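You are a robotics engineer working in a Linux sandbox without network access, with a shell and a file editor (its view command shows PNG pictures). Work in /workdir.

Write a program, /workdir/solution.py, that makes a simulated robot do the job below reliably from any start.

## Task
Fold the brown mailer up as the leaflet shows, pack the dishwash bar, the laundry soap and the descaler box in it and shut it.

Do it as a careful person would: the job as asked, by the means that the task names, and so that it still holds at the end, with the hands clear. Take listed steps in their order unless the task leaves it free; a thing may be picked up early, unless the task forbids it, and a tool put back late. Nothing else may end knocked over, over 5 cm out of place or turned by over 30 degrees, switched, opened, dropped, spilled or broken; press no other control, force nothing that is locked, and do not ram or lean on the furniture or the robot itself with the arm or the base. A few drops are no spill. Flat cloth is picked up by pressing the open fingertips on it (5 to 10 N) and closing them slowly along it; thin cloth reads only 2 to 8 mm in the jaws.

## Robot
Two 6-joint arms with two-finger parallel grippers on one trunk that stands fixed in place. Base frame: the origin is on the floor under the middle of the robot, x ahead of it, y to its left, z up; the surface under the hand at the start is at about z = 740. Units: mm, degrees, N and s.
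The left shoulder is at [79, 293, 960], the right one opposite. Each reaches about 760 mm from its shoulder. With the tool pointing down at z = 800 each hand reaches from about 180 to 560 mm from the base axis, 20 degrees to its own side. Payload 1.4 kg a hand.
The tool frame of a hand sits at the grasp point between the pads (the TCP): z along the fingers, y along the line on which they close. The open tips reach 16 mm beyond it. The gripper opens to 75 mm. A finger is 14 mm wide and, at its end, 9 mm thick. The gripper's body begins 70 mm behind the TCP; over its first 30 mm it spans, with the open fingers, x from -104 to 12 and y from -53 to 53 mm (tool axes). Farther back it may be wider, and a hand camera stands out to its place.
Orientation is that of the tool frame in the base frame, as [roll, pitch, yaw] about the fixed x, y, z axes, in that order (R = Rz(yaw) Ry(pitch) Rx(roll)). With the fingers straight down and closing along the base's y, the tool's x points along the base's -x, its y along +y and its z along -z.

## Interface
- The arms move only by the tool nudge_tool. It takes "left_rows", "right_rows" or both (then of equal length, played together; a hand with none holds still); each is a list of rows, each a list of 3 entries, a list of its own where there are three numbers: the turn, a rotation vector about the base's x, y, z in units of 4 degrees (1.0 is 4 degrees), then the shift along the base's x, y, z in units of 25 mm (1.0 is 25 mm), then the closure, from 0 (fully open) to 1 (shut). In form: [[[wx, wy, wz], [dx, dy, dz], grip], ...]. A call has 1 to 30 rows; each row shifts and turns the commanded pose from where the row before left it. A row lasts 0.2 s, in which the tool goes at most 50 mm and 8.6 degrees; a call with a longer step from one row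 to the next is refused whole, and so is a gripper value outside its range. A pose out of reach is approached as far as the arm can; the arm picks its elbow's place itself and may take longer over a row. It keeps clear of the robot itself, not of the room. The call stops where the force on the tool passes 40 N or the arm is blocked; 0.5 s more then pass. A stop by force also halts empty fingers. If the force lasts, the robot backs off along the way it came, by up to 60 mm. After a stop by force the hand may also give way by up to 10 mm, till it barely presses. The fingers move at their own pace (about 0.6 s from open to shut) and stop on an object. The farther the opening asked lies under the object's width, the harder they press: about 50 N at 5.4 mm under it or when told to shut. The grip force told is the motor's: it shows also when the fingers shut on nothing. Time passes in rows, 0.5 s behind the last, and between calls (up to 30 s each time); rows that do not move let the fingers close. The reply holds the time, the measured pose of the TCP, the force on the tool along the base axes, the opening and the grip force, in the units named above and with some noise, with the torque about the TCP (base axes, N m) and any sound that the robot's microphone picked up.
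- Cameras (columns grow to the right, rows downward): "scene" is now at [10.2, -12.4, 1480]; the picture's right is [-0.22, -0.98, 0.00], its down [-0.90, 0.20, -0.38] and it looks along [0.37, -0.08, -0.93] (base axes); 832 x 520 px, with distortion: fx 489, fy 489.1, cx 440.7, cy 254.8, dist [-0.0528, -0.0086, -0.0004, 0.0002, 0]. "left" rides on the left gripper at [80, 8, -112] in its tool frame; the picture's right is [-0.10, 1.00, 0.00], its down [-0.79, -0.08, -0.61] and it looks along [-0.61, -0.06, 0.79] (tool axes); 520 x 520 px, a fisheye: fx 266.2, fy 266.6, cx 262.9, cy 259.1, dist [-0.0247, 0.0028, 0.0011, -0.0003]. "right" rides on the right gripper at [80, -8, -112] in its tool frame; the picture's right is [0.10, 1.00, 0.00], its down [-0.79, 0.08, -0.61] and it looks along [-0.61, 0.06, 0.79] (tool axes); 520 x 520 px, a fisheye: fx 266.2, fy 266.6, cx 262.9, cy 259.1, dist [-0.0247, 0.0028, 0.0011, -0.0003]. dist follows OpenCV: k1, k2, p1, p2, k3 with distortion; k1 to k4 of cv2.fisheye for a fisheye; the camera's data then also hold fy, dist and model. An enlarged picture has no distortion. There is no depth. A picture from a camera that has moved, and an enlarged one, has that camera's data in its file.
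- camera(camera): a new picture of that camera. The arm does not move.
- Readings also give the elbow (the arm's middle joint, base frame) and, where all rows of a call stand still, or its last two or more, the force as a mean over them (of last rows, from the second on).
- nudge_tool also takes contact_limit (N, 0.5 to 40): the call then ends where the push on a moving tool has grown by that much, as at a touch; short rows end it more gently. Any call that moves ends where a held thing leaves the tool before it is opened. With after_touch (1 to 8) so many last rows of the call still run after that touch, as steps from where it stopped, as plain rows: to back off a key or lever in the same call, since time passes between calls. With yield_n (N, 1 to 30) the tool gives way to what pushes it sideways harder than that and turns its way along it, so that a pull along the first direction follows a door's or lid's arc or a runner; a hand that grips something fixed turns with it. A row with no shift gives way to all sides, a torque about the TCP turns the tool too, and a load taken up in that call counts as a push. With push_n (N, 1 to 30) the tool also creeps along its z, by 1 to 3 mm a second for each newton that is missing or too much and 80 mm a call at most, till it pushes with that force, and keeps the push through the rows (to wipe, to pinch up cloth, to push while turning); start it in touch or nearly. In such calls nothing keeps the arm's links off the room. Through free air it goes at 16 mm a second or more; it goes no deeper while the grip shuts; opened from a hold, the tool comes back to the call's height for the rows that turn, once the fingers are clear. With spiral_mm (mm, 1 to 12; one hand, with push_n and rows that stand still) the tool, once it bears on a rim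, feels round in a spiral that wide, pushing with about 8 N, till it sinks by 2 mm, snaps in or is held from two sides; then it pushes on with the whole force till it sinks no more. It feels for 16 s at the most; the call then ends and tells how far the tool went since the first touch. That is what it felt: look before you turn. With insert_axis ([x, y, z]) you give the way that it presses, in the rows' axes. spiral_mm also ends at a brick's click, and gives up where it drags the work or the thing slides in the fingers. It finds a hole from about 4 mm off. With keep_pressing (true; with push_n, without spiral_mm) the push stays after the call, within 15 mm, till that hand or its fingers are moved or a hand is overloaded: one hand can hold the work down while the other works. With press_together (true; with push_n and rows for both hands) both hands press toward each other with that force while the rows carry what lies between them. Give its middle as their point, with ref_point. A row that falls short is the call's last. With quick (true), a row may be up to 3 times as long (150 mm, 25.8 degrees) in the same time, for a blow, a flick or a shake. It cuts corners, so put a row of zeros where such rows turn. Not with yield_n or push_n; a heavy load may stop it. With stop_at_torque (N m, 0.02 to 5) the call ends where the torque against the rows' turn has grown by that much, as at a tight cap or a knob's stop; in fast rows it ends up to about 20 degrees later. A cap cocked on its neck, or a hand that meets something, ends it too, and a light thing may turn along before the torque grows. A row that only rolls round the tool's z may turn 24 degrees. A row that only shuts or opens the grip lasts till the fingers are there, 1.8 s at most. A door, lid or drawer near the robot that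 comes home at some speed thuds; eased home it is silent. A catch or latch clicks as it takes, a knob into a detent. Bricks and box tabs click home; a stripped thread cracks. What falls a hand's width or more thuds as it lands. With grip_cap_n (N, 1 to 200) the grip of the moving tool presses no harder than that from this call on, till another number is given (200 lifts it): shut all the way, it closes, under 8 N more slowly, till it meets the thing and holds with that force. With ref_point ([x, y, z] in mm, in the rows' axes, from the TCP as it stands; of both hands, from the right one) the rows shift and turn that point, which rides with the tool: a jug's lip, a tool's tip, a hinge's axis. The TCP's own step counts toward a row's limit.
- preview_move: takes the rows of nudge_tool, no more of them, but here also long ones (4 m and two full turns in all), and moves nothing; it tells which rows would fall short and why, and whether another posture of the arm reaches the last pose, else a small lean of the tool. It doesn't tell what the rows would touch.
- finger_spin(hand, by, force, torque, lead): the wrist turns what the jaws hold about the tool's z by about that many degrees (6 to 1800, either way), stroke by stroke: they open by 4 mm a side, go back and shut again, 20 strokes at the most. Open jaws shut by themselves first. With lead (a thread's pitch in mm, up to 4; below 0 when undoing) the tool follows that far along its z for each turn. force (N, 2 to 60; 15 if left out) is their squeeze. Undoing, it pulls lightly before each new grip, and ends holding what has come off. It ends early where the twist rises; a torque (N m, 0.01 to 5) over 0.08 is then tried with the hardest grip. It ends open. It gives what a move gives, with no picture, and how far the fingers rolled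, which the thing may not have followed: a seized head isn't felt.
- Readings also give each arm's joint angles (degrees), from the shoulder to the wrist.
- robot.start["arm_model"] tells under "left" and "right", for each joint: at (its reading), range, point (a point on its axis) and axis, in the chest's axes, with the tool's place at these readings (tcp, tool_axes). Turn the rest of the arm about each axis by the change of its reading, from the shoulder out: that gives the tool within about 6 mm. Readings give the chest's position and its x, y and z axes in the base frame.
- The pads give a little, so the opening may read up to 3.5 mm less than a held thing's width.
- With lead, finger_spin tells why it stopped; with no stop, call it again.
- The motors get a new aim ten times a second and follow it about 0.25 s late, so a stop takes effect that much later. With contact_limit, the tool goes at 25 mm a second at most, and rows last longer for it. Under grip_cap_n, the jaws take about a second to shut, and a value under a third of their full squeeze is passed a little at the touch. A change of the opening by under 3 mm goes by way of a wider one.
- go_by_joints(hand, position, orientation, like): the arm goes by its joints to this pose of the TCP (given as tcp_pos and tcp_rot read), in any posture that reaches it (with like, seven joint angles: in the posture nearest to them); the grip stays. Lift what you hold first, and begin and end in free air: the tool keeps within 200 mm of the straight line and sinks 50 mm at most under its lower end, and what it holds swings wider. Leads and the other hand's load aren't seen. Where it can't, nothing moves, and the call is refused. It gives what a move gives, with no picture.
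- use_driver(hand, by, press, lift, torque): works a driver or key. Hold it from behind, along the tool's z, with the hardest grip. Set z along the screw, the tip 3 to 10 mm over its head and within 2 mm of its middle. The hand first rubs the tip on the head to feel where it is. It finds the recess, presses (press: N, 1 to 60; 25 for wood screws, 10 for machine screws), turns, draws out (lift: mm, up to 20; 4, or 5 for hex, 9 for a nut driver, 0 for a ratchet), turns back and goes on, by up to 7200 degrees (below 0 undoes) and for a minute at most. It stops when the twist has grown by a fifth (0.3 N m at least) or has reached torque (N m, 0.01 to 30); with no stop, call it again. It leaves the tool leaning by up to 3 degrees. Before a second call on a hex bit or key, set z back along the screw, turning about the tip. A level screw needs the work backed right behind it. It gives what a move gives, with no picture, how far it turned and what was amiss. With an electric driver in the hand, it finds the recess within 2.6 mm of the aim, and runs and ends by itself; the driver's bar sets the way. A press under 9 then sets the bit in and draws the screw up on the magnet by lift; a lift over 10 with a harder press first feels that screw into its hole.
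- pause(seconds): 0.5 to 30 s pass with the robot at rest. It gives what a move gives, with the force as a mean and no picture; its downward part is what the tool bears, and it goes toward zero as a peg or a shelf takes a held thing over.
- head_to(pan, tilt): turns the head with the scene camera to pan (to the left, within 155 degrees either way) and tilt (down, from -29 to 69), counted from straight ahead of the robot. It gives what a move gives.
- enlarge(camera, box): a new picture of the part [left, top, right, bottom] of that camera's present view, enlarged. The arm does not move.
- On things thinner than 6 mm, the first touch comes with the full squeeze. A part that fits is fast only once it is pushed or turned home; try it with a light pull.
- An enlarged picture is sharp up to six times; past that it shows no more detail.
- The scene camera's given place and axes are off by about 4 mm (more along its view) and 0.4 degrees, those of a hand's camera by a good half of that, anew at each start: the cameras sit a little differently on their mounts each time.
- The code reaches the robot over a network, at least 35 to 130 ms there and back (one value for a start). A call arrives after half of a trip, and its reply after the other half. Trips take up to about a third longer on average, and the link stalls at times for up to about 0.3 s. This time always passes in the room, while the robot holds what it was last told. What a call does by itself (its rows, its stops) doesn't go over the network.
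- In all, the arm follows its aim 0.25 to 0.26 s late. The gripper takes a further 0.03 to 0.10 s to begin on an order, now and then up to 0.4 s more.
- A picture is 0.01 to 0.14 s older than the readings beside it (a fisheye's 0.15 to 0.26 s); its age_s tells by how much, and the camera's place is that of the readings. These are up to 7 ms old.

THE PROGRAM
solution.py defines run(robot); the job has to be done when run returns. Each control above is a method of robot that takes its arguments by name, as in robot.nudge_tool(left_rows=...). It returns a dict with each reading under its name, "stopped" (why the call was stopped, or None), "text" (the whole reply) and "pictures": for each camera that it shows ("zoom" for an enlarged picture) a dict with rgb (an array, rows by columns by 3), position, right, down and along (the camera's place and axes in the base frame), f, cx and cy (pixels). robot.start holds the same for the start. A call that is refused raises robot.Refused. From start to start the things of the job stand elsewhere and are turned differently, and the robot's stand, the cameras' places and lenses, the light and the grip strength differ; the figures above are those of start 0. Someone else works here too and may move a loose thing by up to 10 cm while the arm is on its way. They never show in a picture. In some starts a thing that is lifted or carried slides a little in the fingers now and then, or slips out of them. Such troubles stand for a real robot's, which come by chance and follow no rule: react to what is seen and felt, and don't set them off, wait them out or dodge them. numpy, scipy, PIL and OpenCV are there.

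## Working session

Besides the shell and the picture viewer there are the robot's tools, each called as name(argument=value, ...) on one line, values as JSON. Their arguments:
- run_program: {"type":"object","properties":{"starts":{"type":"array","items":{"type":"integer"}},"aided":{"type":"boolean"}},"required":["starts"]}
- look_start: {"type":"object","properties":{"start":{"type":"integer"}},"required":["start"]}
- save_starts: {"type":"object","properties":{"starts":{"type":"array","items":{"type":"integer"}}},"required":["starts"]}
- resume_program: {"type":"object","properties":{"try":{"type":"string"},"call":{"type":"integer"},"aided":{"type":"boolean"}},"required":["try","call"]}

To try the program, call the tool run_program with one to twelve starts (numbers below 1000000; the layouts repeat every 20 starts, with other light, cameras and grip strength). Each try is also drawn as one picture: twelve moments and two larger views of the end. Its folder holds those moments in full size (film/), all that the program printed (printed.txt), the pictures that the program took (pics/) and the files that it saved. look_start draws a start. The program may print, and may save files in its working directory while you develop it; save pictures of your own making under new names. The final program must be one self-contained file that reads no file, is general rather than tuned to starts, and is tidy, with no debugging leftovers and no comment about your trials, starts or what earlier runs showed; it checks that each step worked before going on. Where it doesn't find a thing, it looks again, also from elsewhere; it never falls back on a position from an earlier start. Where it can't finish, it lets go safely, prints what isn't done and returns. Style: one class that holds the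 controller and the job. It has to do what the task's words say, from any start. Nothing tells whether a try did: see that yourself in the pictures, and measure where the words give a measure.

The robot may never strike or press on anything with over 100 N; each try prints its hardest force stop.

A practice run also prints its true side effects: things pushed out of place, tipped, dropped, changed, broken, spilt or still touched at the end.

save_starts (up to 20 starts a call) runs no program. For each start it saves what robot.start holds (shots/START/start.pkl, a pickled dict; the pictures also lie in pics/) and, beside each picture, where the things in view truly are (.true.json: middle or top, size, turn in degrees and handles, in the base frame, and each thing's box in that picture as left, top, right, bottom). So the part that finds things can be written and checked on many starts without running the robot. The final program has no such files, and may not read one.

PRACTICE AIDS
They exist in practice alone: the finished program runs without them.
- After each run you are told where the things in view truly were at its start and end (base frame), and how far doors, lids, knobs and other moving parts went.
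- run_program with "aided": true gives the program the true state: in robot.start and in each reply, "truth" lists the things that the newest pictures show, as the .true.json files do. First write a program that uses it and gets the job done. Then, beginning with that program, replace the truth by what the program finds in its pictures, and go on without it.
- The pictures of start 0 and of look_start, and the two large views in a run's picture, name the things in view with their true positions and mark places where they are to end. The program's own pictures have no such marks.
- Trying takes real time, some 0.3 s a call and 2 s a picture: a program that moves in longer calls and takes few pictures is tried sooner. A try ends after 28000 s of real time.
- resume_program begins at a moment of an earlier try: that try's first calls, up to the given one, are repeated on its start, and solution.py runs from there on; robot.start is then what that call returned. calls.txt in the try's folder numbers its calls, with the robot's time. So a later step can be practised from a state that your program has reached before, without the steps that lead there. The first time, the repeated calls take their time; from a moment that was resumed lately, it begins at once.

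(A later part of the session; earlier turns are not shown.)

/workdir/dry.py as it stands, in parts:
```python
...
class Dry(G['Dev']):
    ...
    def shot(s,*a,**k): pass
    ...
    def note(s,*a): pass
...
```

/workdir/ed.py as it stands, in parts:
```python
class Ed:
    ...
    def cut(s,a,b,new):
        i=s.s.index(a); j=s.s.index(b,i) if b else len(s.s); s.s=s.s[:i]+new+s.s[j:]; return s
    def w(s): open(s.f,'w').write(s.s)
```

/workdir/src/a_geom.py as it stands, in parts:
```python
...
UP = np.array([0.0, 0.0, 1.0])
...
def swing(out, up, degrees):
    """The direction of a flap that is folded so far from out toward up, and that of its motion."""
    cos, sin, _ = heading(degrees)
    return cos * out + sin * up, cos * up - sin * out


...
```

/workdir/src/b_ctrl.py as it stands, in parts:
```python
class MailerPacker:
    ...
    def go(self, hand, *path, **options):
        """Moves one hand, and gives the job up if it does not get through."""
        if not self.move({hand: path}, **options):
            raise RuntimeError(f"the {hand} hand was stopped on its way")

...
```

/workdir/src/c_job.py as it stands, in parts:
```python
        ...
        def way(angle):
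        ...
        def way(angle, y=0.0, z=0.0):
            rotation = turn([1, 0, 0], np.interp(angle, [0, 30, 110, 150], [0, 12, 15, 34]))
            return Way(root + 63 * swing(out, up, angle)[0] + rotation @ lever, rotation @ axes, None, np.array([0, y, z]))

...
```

```bash
cd /workdir; cat src/c_job.py
```

```text
    # Getting ready

    def park(self, *hands):
        """Takes hands up and out to their own sides, clear of the scene camera's view."""
        poses = {}
        for hand in hands:
            axes, place = self.aim[hand]
            high = np.array([max(place[0], 280), place[1], max(place[2], 960)])
            poses[hand] = [(axes, high, self.grip[hand]),
                           (np.diag([-1.0, 1, -1]), np.array([270.0, -SIDE[hand] * 480, 1000]), self.grip[hand])]
        self.send(poses)

    def find_mailer(self):
        self.park(*HANDS)
        for pan, tilt in ((-8, 60), (-25, 56), (12, 56)):
            self.reading = self.robot.head_to(pan=pan, tilt=tilt)
            self.state[self.SLOT["mailer"]] = [330, -140, -90]
            view = self.survey(span=240, twist=60)
            if view:
                return view
        raise RuntimeError("the flat mailer is not found")

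    def calibrate(self, hand):
        """Looks at the flat blank from several postures, which gives the arm's joint offsets."""
        s = SIDE[hand]
        square = turn(UP, -90 - self.state[20])
        measured = False
        for tips, spin, lean in (((50 * s, 110, 120), 0, 10), ((120 * s, 150, 80), 45 * s, 15), ((90 * s, 90, 90), -35 * s, 0)):
            tips = square @ tips
            self.go(hand, (tips, self.leaning(hand, [tips], square @ attitude(spin, lean)), 0.0))
            view = self.view_of(hand)
            if not measured and self.find_fingertips(hand, view):
                measured = True
                view = self.view_of(hand)
            if self.absorb(hand, view, 0.3) is None:
                self.look(hand)

    def stand_aside(self, hand, y=100, far=190, height=150):
        place = np.array([far * SIDE[hand], y, 150])
        self.travel(hand, place, self.leaning(hand, [place], attitude()), height=height)

    # Holding and sliding

    def hold_down(self, hand, place, axes, force=16.0, height=110, against=(0, 0)):
        """Pins the card to the table with the shut fingertips, leaning against a push that is to come."""
        spot = np.array([*place, 3.0])
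        axes = self.leaning(hand, [spot, spot + height * UP], axes)
        self.travel(hand, spot + 14 * UP, axes, 1.0, height)
        spot[2] = self.touch_down(hand, spot, axes)
        if spot[2] > 14:
            raise RuntimeError("something is in the way of the hand that is to hold the mailer")
        self.go(hand, Way(spot, axes, force=0.9 * force * (0.27 * np.array([*against, 0]) - UP)), step=12)
        self.press(hand, force)

    def slide_blank(self, target):
        """Slides the flat blank under both hands' fingertips to a place (x, y, yaw) in the base frame."""
        for _ in range(3):
            x, y, yaw = np.array(target) - self.state[self.SLOT["mailer"]]
            if np.hypot(x, y) < 15 and abs(yaw) < 6:
                return
            self.frame = {}
            shift = self.mailer_pose()[0].T @ [x, y, 0]
            square = turn(UP, -90 - self.state[20])
            spots = {hand: np.array([SIDE[hand] * 135, 98, 3.0]) for hand in HANDS}
            ways = {hand: [turn(UP, yaw * f) @ spots[hand] + shift * f for f in np.linspace(0, 1, 5)] for hand in HANDS}
            axes = {hand: self.leaning(hand, ways[hand] + [ways[hand][k] + 70 * UP for k in (0, -1)], square @ attitude()) for hand in HANDS}
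            self.move({hand: [(spots[hand] + 70 * UP, axes[hand], 1.0), (spots[hand] + 12 * UP, axes[hand])] for hand in HANDS})
            extra = {hand: (self.touch_down(hand, spots[hand], axes[hand]) - 3) * UP for hand in HANDS}
            for part in (slice(0, 4), slice(4, 5), slice(4, 5)):
                self.move({hand: [Way(p + extra[hand], axes[hand], force=-6 * UP) for p in ways[hand][part]] for hand in HANDS}, step=12)
                for hand in HANDS:
                    extra[hand] += np.clip(ways[hand][part][-1] - self.where(hand)[0], -12, 12) * [0.7, 0.7, 0]
            ends = {hand: self.where(hand)[0] for hand in HANDS}
            self.move({hand: [(ends[hand] + z * UP, axes[hand]) for z in (0, 10, 70)] for hand in HANDS}, step=25)
            across = ends["right"] - ends["left"]
            yaw = np.degrees(np.arctan2(across[1], across[0]))
            middle = (ends["right"] + ends["left"]) / 2 - turn(UP, yaw) @ [0, 98, 0]
            self.state[self.SLOT["mailer"]] += [*(self.mailer_pose()[0] @ middle)[:2], yaw]
            self.look("right", slack=15)

    def clear_of_tray(self, x, yaw, room=0.0):
        """The place at this x and yaw, as near the middle as may be, that leaves the blank room on its left."""
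        rim = (np.vstack([polygon for polygon, _, _ in RIMS.values()]) - [room, 0, 0]) @ turn(UP, yaw).T
        for y in range(-80, -300, -5):
            if all(np.hypot(*(rim + [x, y, 0] - place)[:, :2].T).min() > 82 for place, _ in self.products.values()):
                break
        return x, y, yaw

    # Folding

    def lift_edge(self, hand, name, at, length, axes, force):
        """Lifts a flap's free edge to some 30 degrees with the outer pad of the open gripper.

        A lying flap is bent up by friction alone, a little at a time: what stays of each bend
        lets the pad get a deeper hold. The force is what the crease takes at the edge.
        """
        root, out, up = hinge(name, at, self.angles)
        edge = root + length * out
        level = self.leaning(hand, [edge - 30 * out + 70 * UP, edge - 65 * out + 30 * UP], axes, np.cross(UP, out))
        bends, misses, caught = 0, 0, False
        while misses < 7:
            if not caught:
                tool = turn(np.cross(UP, out), (1.5, 0, 3)[misses % 3]) @ level
                squeeze = -out * (1.6 * force + 7 + 0.5 * misses)
                self.travel(hand, pad_way(edge + 7 * out + 50 * UP, tool, -out, 75).tips, tool, 0.0, 80)
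                self.look(hand, loose={name: 5})
                edge = root + length * out - 1.5 * UP
                beside = pad_way(edge + 7 * out, tool, -out, 75).tips
                self.go(hand, (beside + 8 * UP, tool))
                edge[2] += self.touch_down(hand, beside, tool) - beside[2]
            path = [pad_way(edge + 7 * out + UP, tool, -out, 75)] if caught else []
            self.go(hand, *path, *(pad_way(edge, tool, -out, 75, squeeze - press * UP) for press in (4, 4, 3)), step=10); self.note('lift sq',hand)
            angles = np.array([0.2, 0.6, 1]) * (21 if bends == 0 else 27)
            points = [edge + length * (swing(out, up, angle)[0] - out) for angle in angles]
            path = [pad_way(point, tool, -out, 75, squeeze) for point in points]
            self.go(hand, *path, step=25); self.note('lift',hand)
            caught = self.lag(hand) @ out > 0.4 * (self.aimed(hand) - path[-1].tips) @ -out
            bends, misses = bends + caught, misses + (not caught)
            if bends > 2:
                return tool
            away = [*(edge + 7 * out)[:2], points[-1][2]] if caught else points[-1] + 30 * UP
            self.go(hand, pad_way(away, tool, -out, 75), step=20)
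        raise RuntimeError(f"the {name} could not be lifted")

    def press_over(self, hand, name, at, length, tool, force, first, last, hold):
        """Pushes a raised flap on with the outer pad, which at first reaches hold mm below its edge."""
        root, out, up = hinge(name, at, self.angles)
        end = root - length * out
        leant = self.leaning(hand, [end, end + 70 * UP], turn(np.cross(UP, out), 20) @ tool)

        def way(angle):
            direction, onward = swing(out, up, angle)
            point = root + direction * length - np.interp(angle, [first, 75], [hold, 11]) * (UP if angle < 90 else direction)
            point[2] += np.interp(angle, [100, 178], [0, 3])
            share = np.interp(angle, [45, 80], [0, 1])
            axes = turn_by(turn_vector(leant @ tool.T) * np.interp(angle, [45, 120], [0, 1])) @ tool
            opening = np.interp(angle, [35, 75, 135, 165], [75, 42, 34, 22])
            return pad_way(point, axes, -out, opening, force * (share * onward - (1 - share) * 2 * out))

        self.go(hand, *map(way, np.linspace(first, last, 2 + (last - first) // 13)), step=12); self.note(name, *HANDS)

    def let_flap_go(self, hand, name, at):
        root, out, _ = hinge(name, at, self.angles)
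        tips, axes = self.where(hand)
        clear = root + 30 * out + 85 * UP
        self.go(hand, (tips + 5 * out + 20 * UP, axes), (clear, self.leaning(hand, [clear], axes)), step=25)
        self.rise(hand, 85)

    def crease_wing(self, hand):
        """Presses a wing over flat, from where it springs back to about square."""
        s, name = SIDE[hand], f"{hand} wing"
        self.stand_aside(hand)
        self.hold_down(OTHER[hand], (-52 * s, 180), attitude(0, 10, 90 - 90 * s), against=(s, 0))
        self.press_over(hand, name, 205, 53, self.lift_edge(hand, name, 205, 53, attitude(), 3), 3, 58, 170, 8)
        self.press(hand, 6)
        self.let_flap_go(hand, name, 205)
        self.angles[name] = 90.0

    def take_wing(self):
        """Grasps the right wing next to the lid; gives the tips' place and the tool's axes."""
        lid_axes, lid_origin = panel_frames(self.angles)["lid"]
        grasp = lid_origin + lid_axes @ [98, 158, 9]
        axes = self.leaning("right", [grasp, grasp + 70 * UP], attitude(0, 15 - grasp[2] / 6, 270), np.array([0, 1, 0]))
        self.travel("right", grasp + 70 * UP, axes, 0.2, grasp[2] + 70)
        self.look("right")
        lid_axes, lid_origin = panel_frames(self.angles)["lid"]
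        grasp = lid_origin + lid_axes @ [98, 158, 9]
        self.go("right", (grasp, axes))
        self.go("right", (grasp, axes, 1.0))
        if self.reading["right_gripper_width"] < 0.8:
            raise RuntimeError("the wing is not in the jaws")
        return self.where("right")[0], axes

    def leave_wing(self, slack):
        self.go("right", (*self.where("right"), 0.6))
        self.rise("right", 170)
        self.look("right", slack=slack, loose={"back": 8, "lid": 10, "left back ear": 8, "right back ear": 8})

    def raise_back_wall(self):
        """Draws the lid forward by its right wing, so that the back wall folds up under it."""
        self.stand_aside("right")
        self.hold_down("left", (25, 15), attitude(-180, 30, 0), force=20, height=90, against=(0, 1))
        tips, axes = self.take_wing()
        root, out, up = hinge("back", 98, {})
        lever = tips - root - 63 * out

        def way(angle, y=0.0, z=0.0):
            rotation = turn([1, 0, 0], np.interp(angle, [0, 30, 110, 150], [0, 12, 15, 34]))
            return Way(root + 63 * swing(out, up, angle)[0] + rotation @ lever, rotation @ axes, None, np.array([0, y, z]))

        def crease():
            tips, held = self.where("right")
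            return tips - held @ axes.T @ lever - root

        angle, share, tries = 0, 1.0, 0
        while angle < 108:
            aim = min(angle + 17, 122)
            pull = [np.interp(aim, [0, 30, 60, 100, 125], part) for part in ([0, -4, -8, -10, -6], [6, 6, 4, 0, -8])]
            self.go("right", way(aim, *share * np.array(pull)), step=15)
            before, angle = angle, np.degrees(np.arctan2(crease()[2], crease()[1]))
            share = min(share + 0.15, 1.6) if angle < before + 8 else max(share - 0.1, 1.0)
            tries += 1
            if tries > 14:
                raise RuntimeError("the back wall does not fold")
        self.go("right", way(angle, -3, -13), step=15); self.note('z','right')
        self.go("left", ([-10, -10, 60], attitude(-180, 30, 0)), ([-100, -20, 150], attitude(-150, 30, 0))); self.note('z','right')
        self.go("right", way(124, -4, -12), way(133, -3, -11), step=15); self.note('z','right')
        self.press("right", 21, 6, np.array([0, -0.3, -1]))
        _, y, z = crease()
        angle = 180 - np.degrees(np.arcsin(np.clip(z / 63, 0.3, 1)))
        root[1] += y - 63 * heading(angle)[0]
        self.go("right", *map(way, np.linspace(angle, 86, 6), (-2, -2, -2, -1, 0, 0), (-6, -3, -1, 0, 0, 0)), step=15); self.note('rest %d'%angle,'right')
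        self.angles.update({"back": 78.0, "lid": -78.0, "left back ear": -12.0, "right back ear": -12.0})
        self.leave_wing(8)

    def drag_to_work_place(self):
        """Drags the blank by its wing to where the hands have room at its front and sides."""
        target = self.clear_of_tray(*WORK_PLACE, 5)
        for _ in range(3):
            x, y, yaw = target - self.state[self.SLOT["mailer"]]
            if abs(x) < 10 and abs(y) < 15 and abs(yaw) < 6:
                return
            tips, axes = self.take_wing()
            shift = self.mailer_pose()[0].T @ [x, y, 0]
            ends = [(turn(UP, yaw * f) @ tips + shift * f - 3 * UP, turn(UP, yaw * f) @ axes) for f in (0.33, 0.67, 1)]
            self.go("right", *ends, step=25)
            self.go("right", (2 * ends[-1][0] - self.where("right")[0] + 3 * UP, ends[-1][1]))
            self.state[self.SLOT["mailer"]], self.frame = target, {}; self.note('carry','right')
            self.leave_wing(12)

    def start_front_wall(self):
        """Pins the front wall and lifts the floor off the table, which leaves the wall at a slant."""
        self.stand_aside("left", -70, 250)
        tips, axes = self.take_wing()
        pin = np.array([-60, -90])
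        self.travel("left", [*pin, 80], self.leaning("left", [[*pin, 3], [*pin, 80]], attitude(-90, 10, 0)), 1.0, 80)
        self.look("left")
        self.hold_down("left", pin, attitude(-90, 10, 0), force=18, height=80)
        front, back = hinge("front", 98, {})[0], hinge("back", 98, {})[0]
        wall = hinge("lid", 98, self.angles)[0] - back

        def way(angle, pull=3):
            floor, link, tool = (turn([1, 0, 0], share * angle) for share in (1, 0.85, 0.45))
            return Way(front + floor @ (back - front) + link @ wall + tool @ (tips - back - wall), tool @ axes,
                       None, pull * link @ wall / 63)

        self.go("right", *map(way, np.linspace(11, 66, 6)), step=20); self.note('floor', *HANDS)
        self.reading = self.robot.pause(seconds=5)
        self.go("right", way(52, 1), way(40, 1), step=20); self.note('floor', *HANDS)
        place, held = self.where("left")
        self.go("left", (place + [0, -5, 60], held), (place + [-90, -5, 80], held), step=25)
        self.go("right", way(20, 0), way(0, 0), step=20)
        self.angles["front"] = 35.0
        self.leave_wing(8); self.note('floor', 'right')

    def raise_front_wall(self):
        """Presses the slanting front wall over, nearly in line with the pin."""
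        self.hold_down("right", (32, 18), attitude(42, 20, 178), force=17, height=140, against=(0, -1))
        root, out, up = hinge("front", -65, self.angles)
        tool = attitude(-90, 30, 0)

        def beside():
            return pad_way(root + 62.3 * swing(out, up, self.angles["front"])[0] + 10 * out - 18 * UP, tool, -out, 75).tips

        self.travel("left", beside() + 60 * UP, tool, 0.0, 75)
        self.look("left", loose={"front": 8})
        self.go("left", (beside(), tool))
        self.press_over("left", "front", -65, 62.3, tool, 4.5, int(self.angles["front"]), 138, 18)
        self.press("left", 17, 6, np.array([0, 0.4, -1]))
        self.let_flap_go("left", "front", -65)
        self.angles.update({"front": 88.0, "left front ear": -34.0, "right front ear": -34.0})
        self.stand_aside("left", -70, 230, 80)

    def fold_ears(self, hand):
        s = SIDE[hand]
        self.stand_aside(hand, 0, 230)
        self.hold_down(OTHER[hand], (-130 * s, -10), attitude(0, 25, 90 - 90 * s), force=15, height=140)
        self.fold_ear(hand, "front")
        self.fold_ear(hand, "back")

    def fold_ear(self, hand, end):
        """Pushes an ear of a standing wall far round, from where it springs back to about square."""
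        name, s = f"{hand} {end} ear", SIDE[hand]
        sense = 1 if end == "back" else -1
        spins = [0, -25 * s, -62 * s] if end == "back" else [-55 * s, 0, 20 * s]

        lean = np.eye(3)

        def way(angle, gap, force=0, height=None):
            root, out, up = hinge(name, 95 * sense, self.angles)
            direction, onward = swing(out, up, angle)
            axes = lean @ attitude(np.interp(angle, [0, 90, 152], spins))
            tips = root + 44 * direction - (gap + max(0, -20 * axes[:, 2] @ onward)) * onward
            return Way(np.array([*tips[:2], height or tips[2]]), axes, 1.0, force * onward)

        first, gap = min(self.angles.get(name, 0), -10) - 5, 24
        lean = self.lean_for(hand, [way(first, gap + 8, 0, 100), way(first, gap + 8), way(90, 9), way(165, 9)])
        self.travel(hand, *way(first, gap, 0, 100)[:3], 100)
        self.look(hand, loose={end: 8, name: 8})
        self.go(hand, way(first, gap), *(way(angle, 9, 1.5) for angle in np.linspace(first, 160, 13)), step=25); self.note(name, hand)
        self.go(hand, way(135, 9), way(105, 9), step=25)
        self.rise(hand, 100)
        self.angles[name] = 80.0; self.note(name,hand)

    def stand_side(self, hand):
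        """Stands a side wall up, from where it springs back to a slant."""
        tool = self.lift_edge(hand, f"{hand} outer", 0, 130.3, attitude(), 1.3)
        root, out, up = hinge(f"{hand} outer", 0, self.angles)
        path = [pad_way(root + 120 * swing(out, up, a)[0], tool, -out, 75, -3 * out) for a in range(35, 96, 12)]
        self.go(hand, *path, step=20); self.note('up', hand)
        self.go(hand, *(pad_way(root + 118 * swing(out, up, a)[0], tool, -out, 75) for a in (80, 65, 50, 35)), step=25); self.note('back', hand)
        self.rise(hand, 150); self.note('rel', hand)
        self.angles.update({f"{hand} outer": 35.0, f"{hand} top": 14.0, f"{hand} inner": 2.0})

    def hold_back_wall(self, hand):
        """Grasps an ear of the back wall and sets it on the floor, which holds that wall upright."""
        name = f"{hand} back ear"

        def place(angle):
            root, out, up = hinge(name, 102, {**self.angles, "back": angle})
            return root + 40 * swing(out, up, self.angles[name])[0]

        axes = self.leaning(hand, [place(75), place(75) + 60 * UP], attitude(0, 10), np.array([0, 1, 0]))
        self.travel(hand, place(75) + 60 * UP, axes, 0.4, 130)
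        self.look(hand, loose={"back": 8, name: 8})
        slant = self.angles["back"]
        self.go(hand, (place(slant), axes))
        self.go(hand, (place(slant), axes, 1.0)); self.note('grasp', hand)
        if self.reading[f"{hand}_gripper_width"] < 0.8:
            raise RuntimeError("the ear is not in the jaws")
        tips = self.where(hand)[0] - place(slant)
        self.go(hand, *(Way(tips + place(min(angle, 92)), turn([1, 0, 0], angle - slant) @ axes, None, -force * UP)
                        for angle, force in ((85, 4), (96, 10), (96, 15))), step=15); self.note('held', hand)
        self.angles["back"] = 92.0

    def roll_side(self, hand):
        """Rolls the inner wall over the ears and pinches it."""
        root, out, up = hinge(f"{hand} outer", -10, self.angles)
        top = root + 63 * up - 4 * out

        def way(point, lean, opening, force=None):
            ahead = np.interp((point - root) @ out, [20, 100], [12, 0])
            return pad_way(point, turn(np.cross(UP, out), lean) @ attitude(0, ahead), out, opening, force)

        self.travel(hand, *way(root + 130 * out + 130 * up, 15, 75)[:3], 130)
        self.look(hand, slack=8, loose={f"{hand} outer": 8})
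        self.go(hand, way(root + 126 * out + 50 * up, 15, 75))
        path = [way(root + 116 * swing(out, up, a)[0] + 7 * out, 15, 75, -2 * out) for a in range(30, 91, 15)]
        self.go(hand, *path, step=20); self.note('b1', hand)
        for a in range(105, 271, 15):
            direction, onward = swing(out, up, a)
            point = top + 48 * direction - 5 * onward
            gap = float(np.clip((root - point) @ out + np.interp(a, [180, 270], [8, 3]), 12, 75))
            self.go(hand, way(point, np.interp(a, [90, 180, 240], [15, 10, 0]), gap, 3 * onward), step=20); self.shot(); a%30 or self.note('b%d' % a, hand)
        self.go(hand, way(point, 0, gap)._replace(grip=1.0)); self.shot(); self.note('pinch', hand)
        self.press(hand, 15, 2); self.shot(); self.note('p15', hand)
        self.press(hand, 25, 2); self.shot(); self.note('p25', hand)
```

```bash
cd /workdir; cat src/dev.py build.py dev/x1.py dev/x2.py ed.py dry.py; ls runs | tail -5; ls runs/078*; ls tmp | head -50
```

```text
    def note(self,*a): pass
import pickle, base64, zlib
np.set_printoptions(precision=1,suppress=True,linewidth=220)
I=lambda v: ','.join(str(int(round(x))) for x in v)
class Spy:
    def __init__(s,robot,n0=0): s.r=robot; s.n=n0; s.start=robot.start; s.Refused=robot.Refused; s.truth={}; s.log=[]; s.eat(robot.start)
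    def eat(s,r):
        for t in r.get('truth',[]): s.truth[t['name']]=dict(t,n=s.n)
    def __getattr__(s,k):
        def f(**kw):
            r=getattr(s.r,k)(**kw); s.n+=1; s.eat(r); s.log.append((s.n,k,{a:b for a,b in r.items() if a not in('pictures','arm_model')}))
            if r.get('stopped'): print('   STOP',s.n,r['stopped'][:200])
            for l in r['text'].split('\n'):
                if 'out of reach' in l: print('   SHORT',s.n,l[:230])
                if 'sound' in l.lower() or 'click' in l or 'thud' in l: print('   SOUND',s.n,l[:200])
            return r
        return f
def draw(view,pose,angles,fit=None,k=1.5):
    im=cv2.resize(np.asarray(view['rgb']),None,fx=k,fy=k,interpolation=cv2.INTER_CUBIC); F=panel_frames(angles)
    for n,(V,_,_) in RIMS.items():
        r,o=F[n]; u=(project(view,(V@r.T+o)@pose[0].T+pose[1])+.5)*k-.5
        cv2.polylines(im,[np.round(np.clip(u,-4000,4000)*8).astype(np.int32)],True,(0,255,255),1,cv2.LINE_AA,3)
    if fit:
        for p,g,l in zip(fit['pixels'],fit['good'],fit['lit']):
            if l: cv2.circle(im,tuple(np.round((p+.5)*k-.5).astype(int).tolist()),1,(0,0,255) if g else (255,0,0),-1)
    return im
KEEP=('state','covariance','angles','aim','grip','frame','mount','tip_shift')
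class Dev(MailerPacker):
    def __init__(s,robot,saved=None):
        if saved is None: super().__init__(Spy(robot)); return
        D=pickle.loads(zlib.decompress(base64.b64decode(saved))); s.robot=Spy(robot,D.pop('n')); s.reading=D.pop('reading'); s.robot.start=dict(robot.start,arm_model=D.pop('arm_model')); s.__dict__.update(D)
    def mark(s,name):
        D={k:v for k,v in s.__dict__.items() if k not in('robot','reading')}; D.update(n=s.robot.n,arm_model=s.robot.start['arm_model'],reading={k:v for k,v in s.reading.items() if k not in('pictures','truth','text')})
        open(f'mark_{name}.txt','w').write(f'{s.robot.n} '+base64.b64encode(zlib.compress(pickle.dumps(D))).decode()); print('MARK',name,s.robot.n,'t',s.reading['t'],s.tr(True))
    last={}
    def tr(s,full=False):
        T=s.robot.truth; M=T.get('brown mailer',{}); now={''.join(w[0] for w in n.split()[2:]):round(t['now']) for n,t in T.items() if 'now' in t}
        now['M']=(*map(round,M.get('centre',[0,0])[:2]),round(M.get('yaw',0)),M.get('tilt'))
        A=' '.join(f'{k}={v}'.replace(', ',',') for k,v in now.items() if (v if full else v!=s.last.get(k,0))); s.last=now
        return A
    quiet=()
    def note(s,tag,*hands):
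        if tag.split()[0] in s.quiet: return
        print(s.robot.n,tag,*[f"{h[0]}:{I(s.where(h)[0])} lag{I(s.lag(h))} F{I(s.mailer_pose()[0].T@s.reading[h+'_contact_force'])} w{s.reading[h+'_gripper_width']}" for h in hands],s.tr())
    def absorb(s,camera,view,slack,loose=None):
        p=s.mailer_pose(); A=dict(s.angles); f=super().absorb(camera,view,slack,loose)
        pickle.dump(({k:v for k,v in view.items() if k not in('light','brown','red')},p,A,f),open(f'v{s.robot.n:03d}.pkl','wb'))
        if f is None: print('  look',s.robot.n,camera,'FAILED'); cv2.imwrite(f'f{s.robot.n:03d}.jpg',draw(view,p,A)[...,::-1]); return f
        cv2.imwrite(f'f{s.robot.n:03d}.jpg',draw(view,f['pose'],f['angles'],f)[...,::-1])
        if 'look' not in s.quiet or f['share']<.72: print('  look',s.robot.n,camera,f['found'],'%.2f'%f['share'],'M',I(s.state[18:]),' '.join(''.join(w[0] for w in n.split())+'=%.0f'%a for n,a in s.angles.items() if a))
        return f
    def touch_down(s,hand,place,axes,depth=15.):
        z=super().touch_down(hand,place,axes,depth)
        if 'touch' not in s.quiet: print('  touch',hand,np.array(place,float),'%.1f'%(z-place[2]),'lean %.0f'%np.degrees(np.arccos(-axes[2,2])),'Fz',s.reading[hand+'_contact_force'][2])
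        return z
    def find_fingertips(s,hand,view):
        r=super().find_fingertips(hand,view)
        if not r: print('  tips',hand,r)
        return r
    def shot(s,P=(0,0,40),half=200):
        v=s.view_of('scene'); R,t=s.mailer_pose(); c=R@np.array(P,float)+t
        s.enlarged('scene',v,[c+[0,half,0],c-[0,half,0]],0)
    def send(s,poses,step=45.,restarts=3,**o):
        r=super().send(poses,step,restarts,**o); W={}
        for h in HANDS:
            R,t=s.frame.get(h) or s.mailer_pose(); a,p=s.offset_pose(h,s.aim[h],1); W[h]=(s.where(h)[0],R.T@(p+a@TIP-t))
        s.robot.log[-1][2]['where']=W; return r
    def a(s,n): return s.robot.truth.get('brown mailer '+n,{}).get('now')
    def done(s): pickle.dump(s.robot.log,open('log.pkl','wb'))
import sys,glob,os
# build.py experiment [run:mark ...]
s=''.join(open(f).read() for f in sorted(glob.glob('src/[a-x]_*.py')))+open('src/dev.py').read()
saved={}
for a in sys.argv[2:]:
    r,m=a.split(':'); run=sorted(glob.glob(f'runs/{r}*'))[0]; n,b=open(f'{run}/mark_{m}.txt').read().split(); saved[a]=b; print('resume',os.path.basename(run),n)
s+=f'\nSAVED={saved!r}\n'+open(f'dev/{sys.argv[1]}.py').read()+'''
def run(robot):
    key=None
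    if SAVED:
        def off(k):
            r=pickle.loads(zlib.decompress(base64.b64decode(SAVED[k])))['reading']
            return abs(r['t']-robot.start['t'])+sum(np.abs(np.array(r[h+'_tcp_pos'])-robot.start[h+'_tcp_pos']).sum() for h in HANDS)
        key=min(SAVED,key=off)
    d=Dev(robot,SAVED.get(key)); d.key=key
    try: main(d)
    except RuntimeError as e: print('GAVE UP',e); d.note('end',*HANDS)
    finally: d.done()
'''
open('solution.py','w').write(s); compile(s,'s','exec')
STEPS=['slid','wings','z','start','front','ears','stood','held','rolled']
def main(d):
    todo=STEPS[STEPS.index(d.key.split(':')[1])+1:] if d.key else STEPS
    for step in todo:
        d.quiet=('look','lift','touch','right','left','carry','up','back','rel')+(('press',) if step in('wings','ears','stood','start') else ())
        if step=='slid':
            view=d.find_mailer()
            d.products={n:find_product(view,n,(450,180),330) for n in PRODUCTS}
            d.calibrate('right'); d.park('right'); d.calibrate('left')
            d.slide_blank(d.clear_of_tray(float(np.clip(d.state[18]-80,310,355)),-58))
        if step=='wings': d.crease_wing('right'); d.crease_wing('left')
        if step=='z': d.raise_back_wall()
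        if step=='start': d.drag_to_work_place(); d.start_front_wall()
        if step=='front': d.raise_front_wall()
        if step=='ears': d.fold_ears('left'); d.fold_ears('right')
        if step=='stood': d.hold_down('left',(-52,-20),attitude(0,20,40),force=18,against=(1,0)); d.stand_side('right')
        if step=='held': d.hold_back_wall('left')
        if step=='rolled': d.roll_side('right')
        d.mark(step)
def main(d):
    h='right'
    for f in (12,22):
        d.press(h,f,2); d.shot(); d.note('p%d'%f,h)
    t,a=d.where(h)
    for k in (8,16):
        d.go(h,Way(t,turn([0,1,0],-k)@a,None,-15*UP),step=12); d.shot(); d.note('roll%d'%k,h)
    d.go(h,Way(d.where(h)[0],a,.8),step=12); d.shot(); d.note('open',h)
class Ed:
    def __init__(s,f): s.f=f; s.s=open(f).read()
    def r(s,a,b,n=1):
        assert s.s.count(a)>=1,('missing',a); assert n==0 or s.s.count(a)==n,('count',s.s.count(a),a); s.s=s.s.replace(a,b); return s
    def cut(s,a,b,new):
        i=s.s.index(a); j=s.s.index(b,i) if b else len(s.s); s.s=s.s[:i]+new+s.s[j:]; return s
    def w(s): open(s.f,'w').write(s.s)
# dry run of solution.py (dev build) with an ideal arm and no sight
import coll,sys,os,pickle,zlib,base64,runpy,numpy as np,traceback
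from scipy.spatial.transform import Rotation as Rot
G=runpy.run_path('/workdir/solution.py'); G=G['run'].__globals__
os.makedirs('/tmp/dry',exist_ok=True); os.chdir('/tmp/dry')
S=pickle.load(open('/workdir/shots/14/start.pkl','rb'))
LIMIT=int(sys.argv[1]) if len(sys.argv)>1 else 32
class Fake:
    Refused=Exception
    def __init__(s): s.start=S
    def nudge_tool(s,**kw):
        d=s.d; r=dict(d.reading); r.update(stopped=None,text=''); n=0
        n=len(kw.get('left_rows') or kw['right_rows']); pose={h:d.read_pose(h) for h in('left','right')}; worst=(999,); bad={}
        for k in range(n):
            for h in pose:
                rows=kw.get(h+'_rows')
                if not rows: continue
                R,p=pose[h]; w,t,g=rows[k]
                assert np.linalg.norm(w)*4<8.6 and np.linalg.norm(t)*25<50 and -1e-9<=g<=1+1e-9,(w,t,g)
                R=Rot.from_rotvec(np.array(w)*4,degrees=True).as_matrix()@R; p=p+25*np.array(t); pose[h]=R,p
                if k%2==1 or k==n-1:
                    q,m=d.inverse(h,(R,p))
                    if m>1: bad[h]=('row',k,p.round(),q.round(),round(m,1))
                    r[h+'_joint angles']=list(np.insert(q,2,0)); d.reading=dict(r)
                r[h+'_tcp_pos']=p; r[h+'_tcp_rot']=Rot.from_matrix(R).as_euler('xyz',degrees=True); r[h+'_gripper_width']=max(75*(1-g),2.); r[h+'_contact_force']=np.zeros(3)
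            if k%2==1 or k==n-1: worst=min(worst,coll.clearance(S['arm_model'],*[np.array(r[h+'_joint angles'])[coll.J] for h in pose],*[r[h+'_gripper_width'] for h in pose])+(k,))
        where=[f.name for f in traceback.extract_stack() if f.name not in('<module>','main','go','move','send','f','nudge_tool')]
        if bad: print('   DRY reach',bad,where)
        if worst[0]<LIMIT-8: print('   DRY near',worst,where)
        r['t']=round(r['t']+.2*n+.6,1); return r
    def pause(s,seconds): return s.d.reading
    def head_to(s,**k): return s.d.reading
class Dry(G['Dev']):
    def look(s,*a,**k): return {'share':1}
    def move(s,paths,step=45.,**o):
        A=s.__dict__.setdefault('cmd',{h:(s.inverse(h,s.aim[h])[0],s.grip[h]) for h in s.aim}); worst=(999,)
        for k,st in enumerate(zip(*paths.values())):
            for h,w in zip(paths,st):
                w=G['Way'](*w); f=None if w.force is None else s.mailer_pose()[0]@w.force
                A[h]=(s.inverse(h,s.offset_pose(h,s.to_base(h,w.tips,w.axes),-1,f))[0],A[h][1] if w.grip is None else w.grip)
            worst=min(worst,coll.clearance(S['arm_model'],A['left'][0],A['right'][0],75*(1-A['left'][1]),75*(1-A['right'][1]))+(k,))
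        if worst[0]<LIMIT: print('   DRY aims near',worst,[f.name for f in traceback.extract_stack() if f.name not in('<module>','main','go','move')])
        return super().move({h:[G['Way'](*w)._replace(force=None) for w in p] for h,p in paths.items()},step,**o)
    def send(s,poses,*a,**k):
        if traceback.extract_stack()[-2].name!='move': s.__dict__.pop('cmd',None)
        return super().send(poses,*a,**k)
    def press(s,*a,**k): pass
    def shot(s,*a,**k): pass
    def a(s,n): return 80.
    def note(s,*a): pass
    def mark(s,n): print('  mark',n,s.reading['t'])
    def lag(s,h): return s.where(h)[0]
    def touch_down(s,h,p,a,depth=9): s.go(h,(p,a)); return p[2]
for key,b in G['SAVED'].items():
    f=Fake(); d=Dry(f,b); f.d=d; d.key=key; d.aim={h:d.read_pose(h) for h in d.aim}; print('dry',key)
    try: G['main'](d)
    except RuntimeError as e: print('GAVE UP',e,[f.name for f in traceback.extract_tb(e.__traceback__)[1:]])
074_start14
075_start14
076_start14
077_start14
078_start14
calls.txt
film
film.png
log.pkl
pics
printed.txt
solution.py
a.png
all0.png
all1.png
b.png
c.py
cal.pkl
edit1.py
k.py
m.png
m.py
p1.py
p2.py
p3.py
p4.py
prof.py
q.py
rect.png
rect.py
t_prod.py
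top.py
```

View /workdir/start0/pics/000_scene.png

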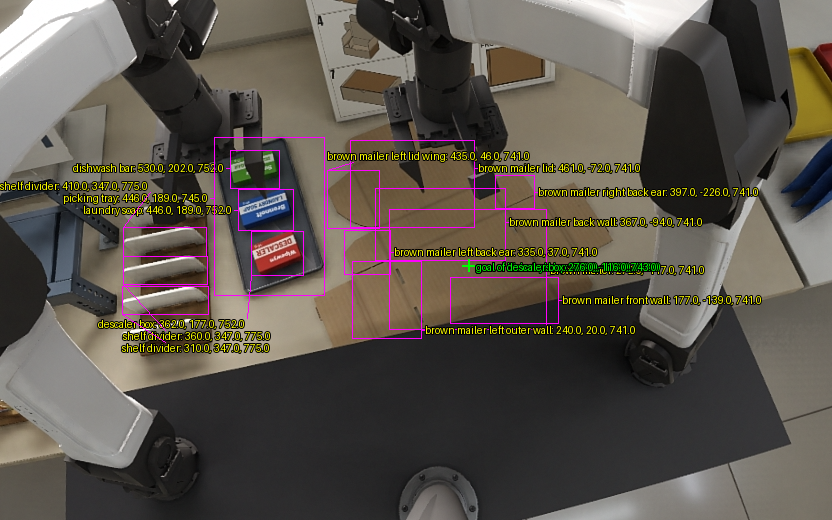

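```bash
cd /workdir; ls runs/078_start14/pics runs/078_start14/film; cat runs/078_start14/printed.txt; cat runs/076_start14/printed.txt; cat mont.py tmp/m.py
```

```text
runs/078_start14/film:
00_334s.png
01_352s.png
02_352s.png
03_364s.png
04_367s.png
05_367s.png
06_369s.png
07_369s.png
08_370s.png
09_372s.png
10_372s.png
11_372s.png

runs/078_start14/pics:
297_zoom.json
297_zoom.png
299_scene.json
299_scene.png
300_zoom.json
300_zoom.png
302_scene.json
302_scene.png
303_zoom.json
303_zoom.png
305_scene.json
305_scene.png
306_zoom.json
306_zoom.png
308_scene.json
308_scene.png
309_zoom.json
309_zoom.png
311_scene.json
311_scene.png
312_zoom.json
312_zoom.png
256 press 0.9 r:105,-10,18 lag0,0,2 F-2,-2,11 w8.1 rwt=59
258 p12 r:105,-10,18 lag0,0,2 F-2,-2,11 w8.1 
259 press 2.2 r:106,-11,17 lag1,-1,4 F-4,0,24 w8.1 
261 p22 r:106,-11,17 lag1,-1,4 F-4,0,24 w8.1 
264 roll8 r:98,-11,17 lag-6,4,3 F12,-1,23 w10.3 riw=120 lbe=90 rwt=60 M=(370,-147,-102,0)
267 roll16 r:100,-11,16 lag3,0,5 F13,1,24 w17.4 riw=119 rwt=61
270 open r:98,-11,17 lag-2,1,0 F-3,2,-1 w15.0 riw=118 rwt=58
216 b1 r:150,-9,109 lag4,1,0 F2,3,0 w74.7 lfe=86 riw=4 rwt=16 fw=78 rfe=88 l=-81 row=82 rbe=89 M=(367,-152,-102,0)
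219 b105 r:104,-10,111 lag5,-1,0 F1,0,0 w19.1 riw=6 rwt=19 rfe=91 row=90 rbe=90
222 b120 r:98,-10,107 lag4,-1,1 F2,1,2 w31.8 riw=11 rwt=27 rfe=92
225 b135 r:92,-10,100 lag2,0,2 F1,0,3 w41.9 riw=13 rwt=36 rfe=93
228 b150 r:87,-10,90 lag-1,0,2 F1,2,2 w50.8 rwt=50 rfe=95
231 b165 r:84,-10,79 lag-3,1,3 F1,1,3 w57.0 rwt=61 rfe=97
234 b180 r:83,-11,67 lag-5,1,4 F0,-1,3 w60.2 riw=22 rwt=66 fw=79 rfe=98
237 b195 r:83,-11,56 lag-6,2,4 F-2,0,5 w58.4 riw=44 rwt=59 rfe=97
240 b210 r:87,-11,45 lag-6,2,4 F0,-2,4 w55.0 riw=66 rwt=55 rfe=94 rbe=96
243 b225 r:88,-10,35 lag-10,3,3 F-3,2,2 w47.0 riw=82 rwt=52 fw=80 rfe=93 rbe=94
246 b240 r:91,-11,28 lag-12,3,4 F-2,-1,6 w37.3 riw=96 rwt=50 rfe=92 rbe=93
249 b255 r:97,-10,23 lag-12,3,4 F-2,-1,12 w24.5 riw=110 rwt=52 fw=81 rfe=91 rbe=90
252 b270 r:104,-10,20 lag-10,3,4 F-1,1,7 w12.1 riw=120 bw=91 rwt=57 fw=83 rfe=90 M=(367,-153,-102,0)
255 pinch r:105,-9,19 lag0,1,2 F-2,-3,1 w8.4 lbe=88 riw=121 rwt=58 M=(367,-154,-102,0)
MARK rolled 255 t 361.3 lbe=88 lfe=86 riw=121 bw=91 llw=95 rwt=58 fw=83 rfe=90 l=-81 row=90 rbe=90 M=(367,-154,-102,0)
import sys
from PIL import Image, ImageDraw
import numpy as np
# usage: mont.py out cols width run file...
out,cols,w,run=sys.argv[1],int(sys.argv[2]),int(sys.argv[3]),sys.argv[4]
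import glob,os
if run=='last': run=sorted(glob.glob('runs/*'))[-1]
elif not os.path.isdir(run): run=glob.glob(f'runs/{int(run):03d}_*')[0]
fs=[]
for a in sys.argv[5:]:
    fs+=sorted(glob.glob(f'{run}/pics/{int(a):03d}_*.png')) if a.isdigit() else sorted(glob.glob(f'{run}/pics/{a}.png'))
ims=[]
for f in fs:
    im=Image.open(f).convert('RGB'); h=int(w*.625)
    s=min(w/im.width,h/im.height) if any('zoom' in g or 'scene' in g for g in fs) else w/im.width
    im=im.resize((int(im.width*s),int(im.height*s)),Image.LANCZOS)
    a=np.array(im).astype(float); a=255*(a/255)**0.75; im=Image.fromarray(a.astype(np.uint8))
    ImageDraw.Draw(im).text((3,3),os.path.basename(f)[:-4],fill=(255,255,0)); ims.append(im)
H=max(i.height for i in ims)
W=Image.new('RGB',(w*cols,H*((len(ims)+cols-1)//cols)))
for i,im in enumerate(ims): W.paste(im,((i%cols)*w,(i//cols)*H))
W.save(f'tmp/{out}.png'); print(len(ims),W.size)
import sys,glob
from PIL import Image
run=sorted(glob.glob(f'runs/{sys.argv[1]}*'))[0]; w=int(sys.argv[2]); ims=[Image.open(f'{run}/f{int(n):03d}.jpg') for n in sys.argv[3:]]
ims=[i.resize((w,int(w*i.height/i.width)),Image.LANCZOS) for i in ims]; c=min(3,len(ims)); H=max(i.height for i in ims)
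W=Image.new('RGB',(w*c,H*((len(ims)+c-1)//c)))
for k,i in enumerate(ims): W.paste(i,(k%c*w,k//c*H))
W.save('tmp/m.png')
```

View /workdir/runs/078_start14/film.png

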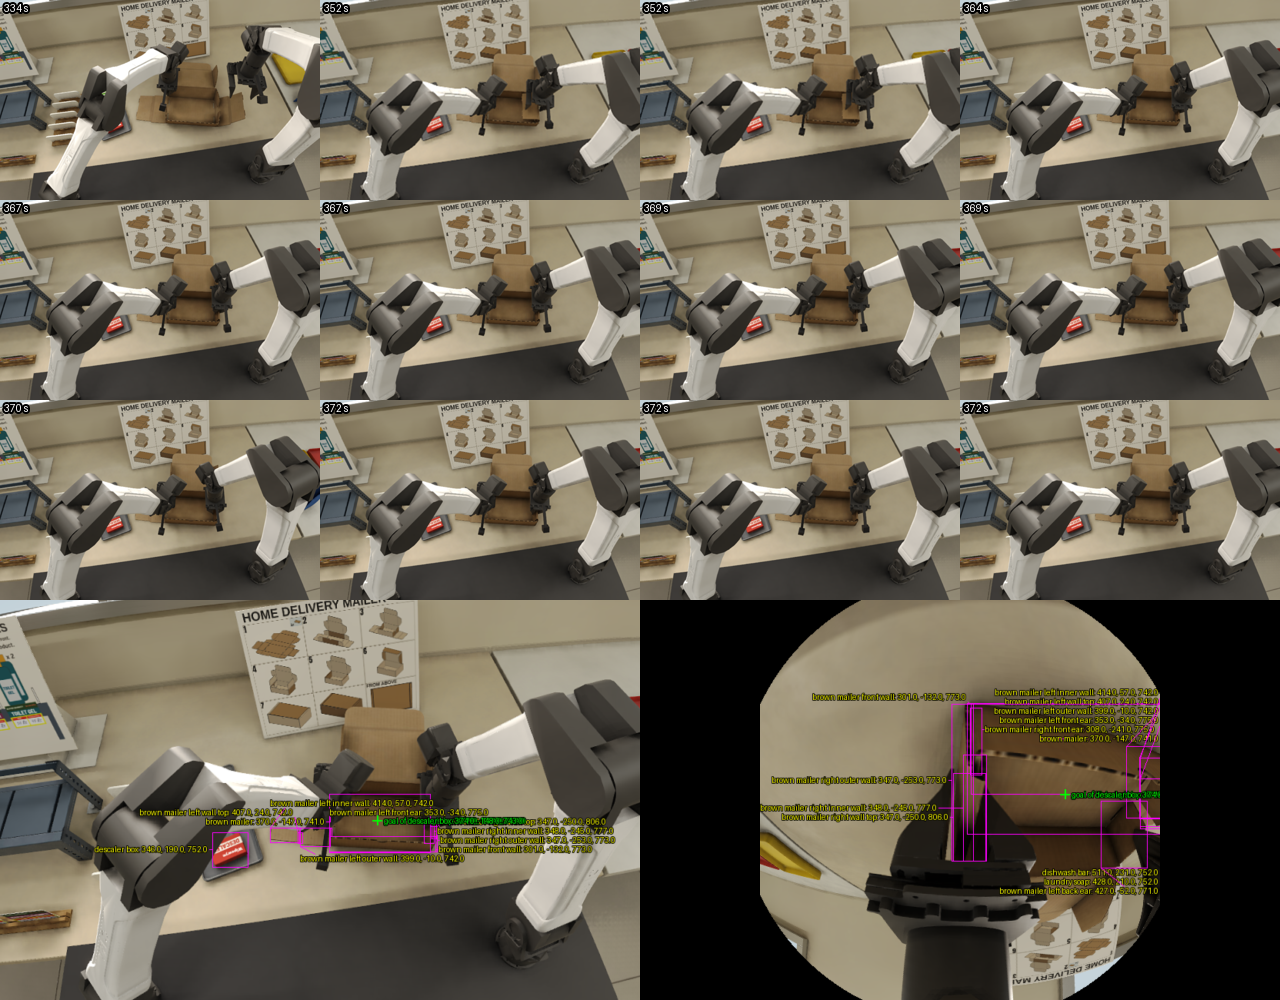

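```bash
cd /workdir; python3 - <<'E'
from ed import Ed
Ed('src/c_job.py').cut("        for a in range(105, 271, 15):",None,'''        for a in range(105, 166, 15):
            direction, onward = swing(out, up, a)
            point = top + 48 * direction - 5 * onward
            self.go(hand, way(point, 15, float(np.clip((root - point) @ out + 8, 12, 75)), 3 * onward), step=20)
        self.note('b165', hand)
        for inward, height, lean, force in ((38, 72, 15, 4), (26, 69, 15, 6), (19, 66, 15, 9), (19, 60, 15, 12), (18, 52, 12, 10),
                                            (16, 42, 8, 6), (13, 30, 4, 4), (10, 18, 0, 4)):
            self.go(hand, way(root - inward * out + height * up, lean, inward + 2, -force * UP), step=10); self.note('w%d' % height, hand)
        self.go(hand, way(root - 10 * out + 18 * up, 0, 12)._replace(grip=1.0)); self.shot(); self.note('pinch', hand)
''').w()
E
python3 build.py x1 075_start14:held && python3 dry.py 30
```

```text
resume 075_start14 212
dry 075_start14:held
  mark rolled 354.2
```

resume_program(try="075_start14", call=212, aided=true)

```text
start 14: the program ran to its end; ended at 358 s after 17 calls; force stops 1, the hardest at 42 N; side effects: parcel left back ear is still touched; parcel right side is still touched; parcel right inner is still touched; picture: runs/079_start14/film.png
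truly, at the start (base frame, mm): brown mailer middle [324.0, -141.0, 741.0], turned -85.0 degrees; dishwash bar middle [511.0, 231.0, 752.0], turned 101.0 degrees; brown mailer inside top [328.0, -141.0, 743.0], turned -85.0 degrees; laundry soap middle [428.0, 210.0, 752.0], turned 104.0 degrees; descaler box middle [346.0, 190.0, 752.0], turned 107.0 degrees; brown mailer left outer wall middle [312.0, -2.0, 741.0], turned to 0.0 degrees (shut 90.0, open 0.0); brown mailer back wall middle [422.0, -132.0, 741.0], turned to -0.0 degrees (shut 90.0, open 0.0); brown mailer front wall middle [227.0, -150.0, 741.0], turned to 0.0 degrees (shut 90.0, open 0.0); brown mailer left wall top middle [309.0, 33.0, 741.0], turned to 0.0 degrees (shut 90.0, open 0.0); brown mailer left back ear middle [409.0, 2.0, 741.0], turned to 0.0 degrees (shut 90.0, open 0.0); brown mailer left front ear middle [216.0, -15.0, 741.0], turned to -0.0 degrees (shut 90.0, open 0.0); bath cleaner card middle [246.0, 574.0, 778.0], turned -90.0 degrees; shelf divider middle [310.0, 397.0, 775.0], turned 0.0 degrees; brown mailer left inner wall middle [306.0, 67.0, 741.0], turned to 0.0 degrees (shut 90.0, open 0.0); shelf divider middle [360.0, 397.0, 775.0], turned 0.0 degrees; brown mailer right outer wall middle [336.0, -280.0, 741.0], turned to 0.0 degrees (shut 90.0, open 0.0)
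truly, at the end (base frame, mm): brown mailer middle [366.0, -152.0, 742.0], turned -103.0 degrees; dishwash bar middle [511.0, 231.0, 752.0], turned 101.0 degrees; brown mailer inside top [370.0, -153.0, 743.0], turned -103.0 degrees; laundry soap middle [428.0, 210.0, 752.0], turned 104.0 degrees; descaler box middle [346.0, 190.0, 752.0], turned 107.0 degrees; brown mailer right inner wall middle [344.0, -247.0, 778.0], turned to 112.8 degrees (shut 90.0, open 0.0); brown mailer right wall top middle [342.0, -255.0, 807.0], turned to 57.4 degrees (shut 90.0, open 0.0); brown mailer right outer wall middle [341.0, -258.0, 773.0], turned to 89.7 degrees (shut 90.0, open 0.0); brown mailer right front ear middle [302.0, -245.0, 776.0], turned to 89.7 degrees (shut 90.0, open 0.0); brown mailer left back ear middle [425.0, -58.0, 771.0], turned to 89.6 degrees (shut 90.0, open 0.0); brown mailer right back ear middle [377.0, -263.0, 771.0], turned to 89.6 degrees (shut 90.0, open 0.0); brown mailer left front ear middle [350.0, -39.0, 776.0], turned to 86.4 degrees (shut 90.0, open 0.0); brown mailer left outer wall middle [398.0, -16.0, 742.0], turned to 0.1 degrees (shut 90.0, open 0.0); brown mailer left wall top middle [406.0, 18.0, 742.0], turned to 0.1 degrees (shut 90.0, open 0.0); brown mailer left inner wall middle [414.0, 51.0, 742.0], turned to 0.0 degrees (shut 90.0, open 0.0); brown mailer front wall middle [297.0, -136.0, 772.0], turned to 81.8 degrees (shut 90.0, open 0.0)
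truly, parts that move: brown mailer left outer wall turns from 90 (shut) to 0 (open) degrees: 0 at the start, 0 to 0.2 on the way, 0.1 at the end; brown mailer back wall turns from 90 (shut) to 0 (open) degrees: -0 at the start, -0 to 92 on the way, 91.5 at the end; brown mailer front wall turns from 90 (shut) to 0 (open) degrees: 0 at the start, 0 to 81.8 on the way, 81.8 at the end; brown mailer left wall top turns from 90 (shut) to 0 (open) degrees: 0 at the start, 0 to 0.1 on the way, 0.1 at the end; brown mailer left back ear turns from 90 (shut) to 0 (open) degrees: 0 at the start, 0 to 89.6 on the way, 89.6 at the end; brown mailer left front ear turns from 90 (shut) to 0 (open) degrees: -0 at the start, -0 to 86.4 on the way, 86.4 at the end; brown mailer left inner wall turns from 90 (shut) to 0 (open) degrees: 0 at the start, 0 to 0 on the way, 0 at the end; brown mailer right outer wall turns from 90 (shut) to 0 (open) degrees: 0 at the start, 0 to 90.8 on the way, 89.7 at the end
216 b1 r:150,-9,109 lag4,1,0 F1,3,0 w74.7 lfe=86 riw=4 rwt=16 fw=78 rfe=88 l=-81 row=82 rbe=89 M=(367,-152,-102,0)
221 b165 r:84,-11,77 lag-3,1,3 F-1,-1,2 w56.9 riw=13 rwt=61 rfe=97 row=90 rbe=90
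222 w72 r:88,-11,74 lag-5,2,7 F1,0,13 w39.8 riw=12 rwt=64 rfe=98
223 w69 r:93,-11,72 lag-7,3,8 F1,-1,15 w28.3 rwt=65
224 w66 r:96,-12,70 lag-10,4,9 F2,0,21 w21.3 
225 w60 r:97,-16,65 lag-11,2,12 F5,-4,34 w21.5 rwt=66
226 w52 r:98,-11,56 lag-9,4,8 F2,0,16 w20.5 riw=80 rwt=54 rfe=94 row=91 rbe=104
227 w42 r:98,-13,49 lag-6,1,9 F5,-1,26 w19.1 riw=92 rwt=53 rfe=93 rbe=99
228 w30 r:100,-15,39 lag-4,-3,10 F4,-2,34 w17.6 riw=105 rwt=54 fw=81 rfe=92 row=90 rbe=95
   STOP 229 stopped in row 2 (right hand): the force on the tool passed its limit at 42 N (the readings are from after the stop); the commanded pose is now the measured one
GAVE UP the right hand was stopped on its way
229 end l:-104,24,43 lag0,0,0 F0,0,0 w1.7 r:100,-12,36 lag0,0,0 F-1,0,1 w13.4 lbe=90 riw=113 rwt=57 fw=82 rfe=90 rbe=90 M=(367,-152,-103,0)
```

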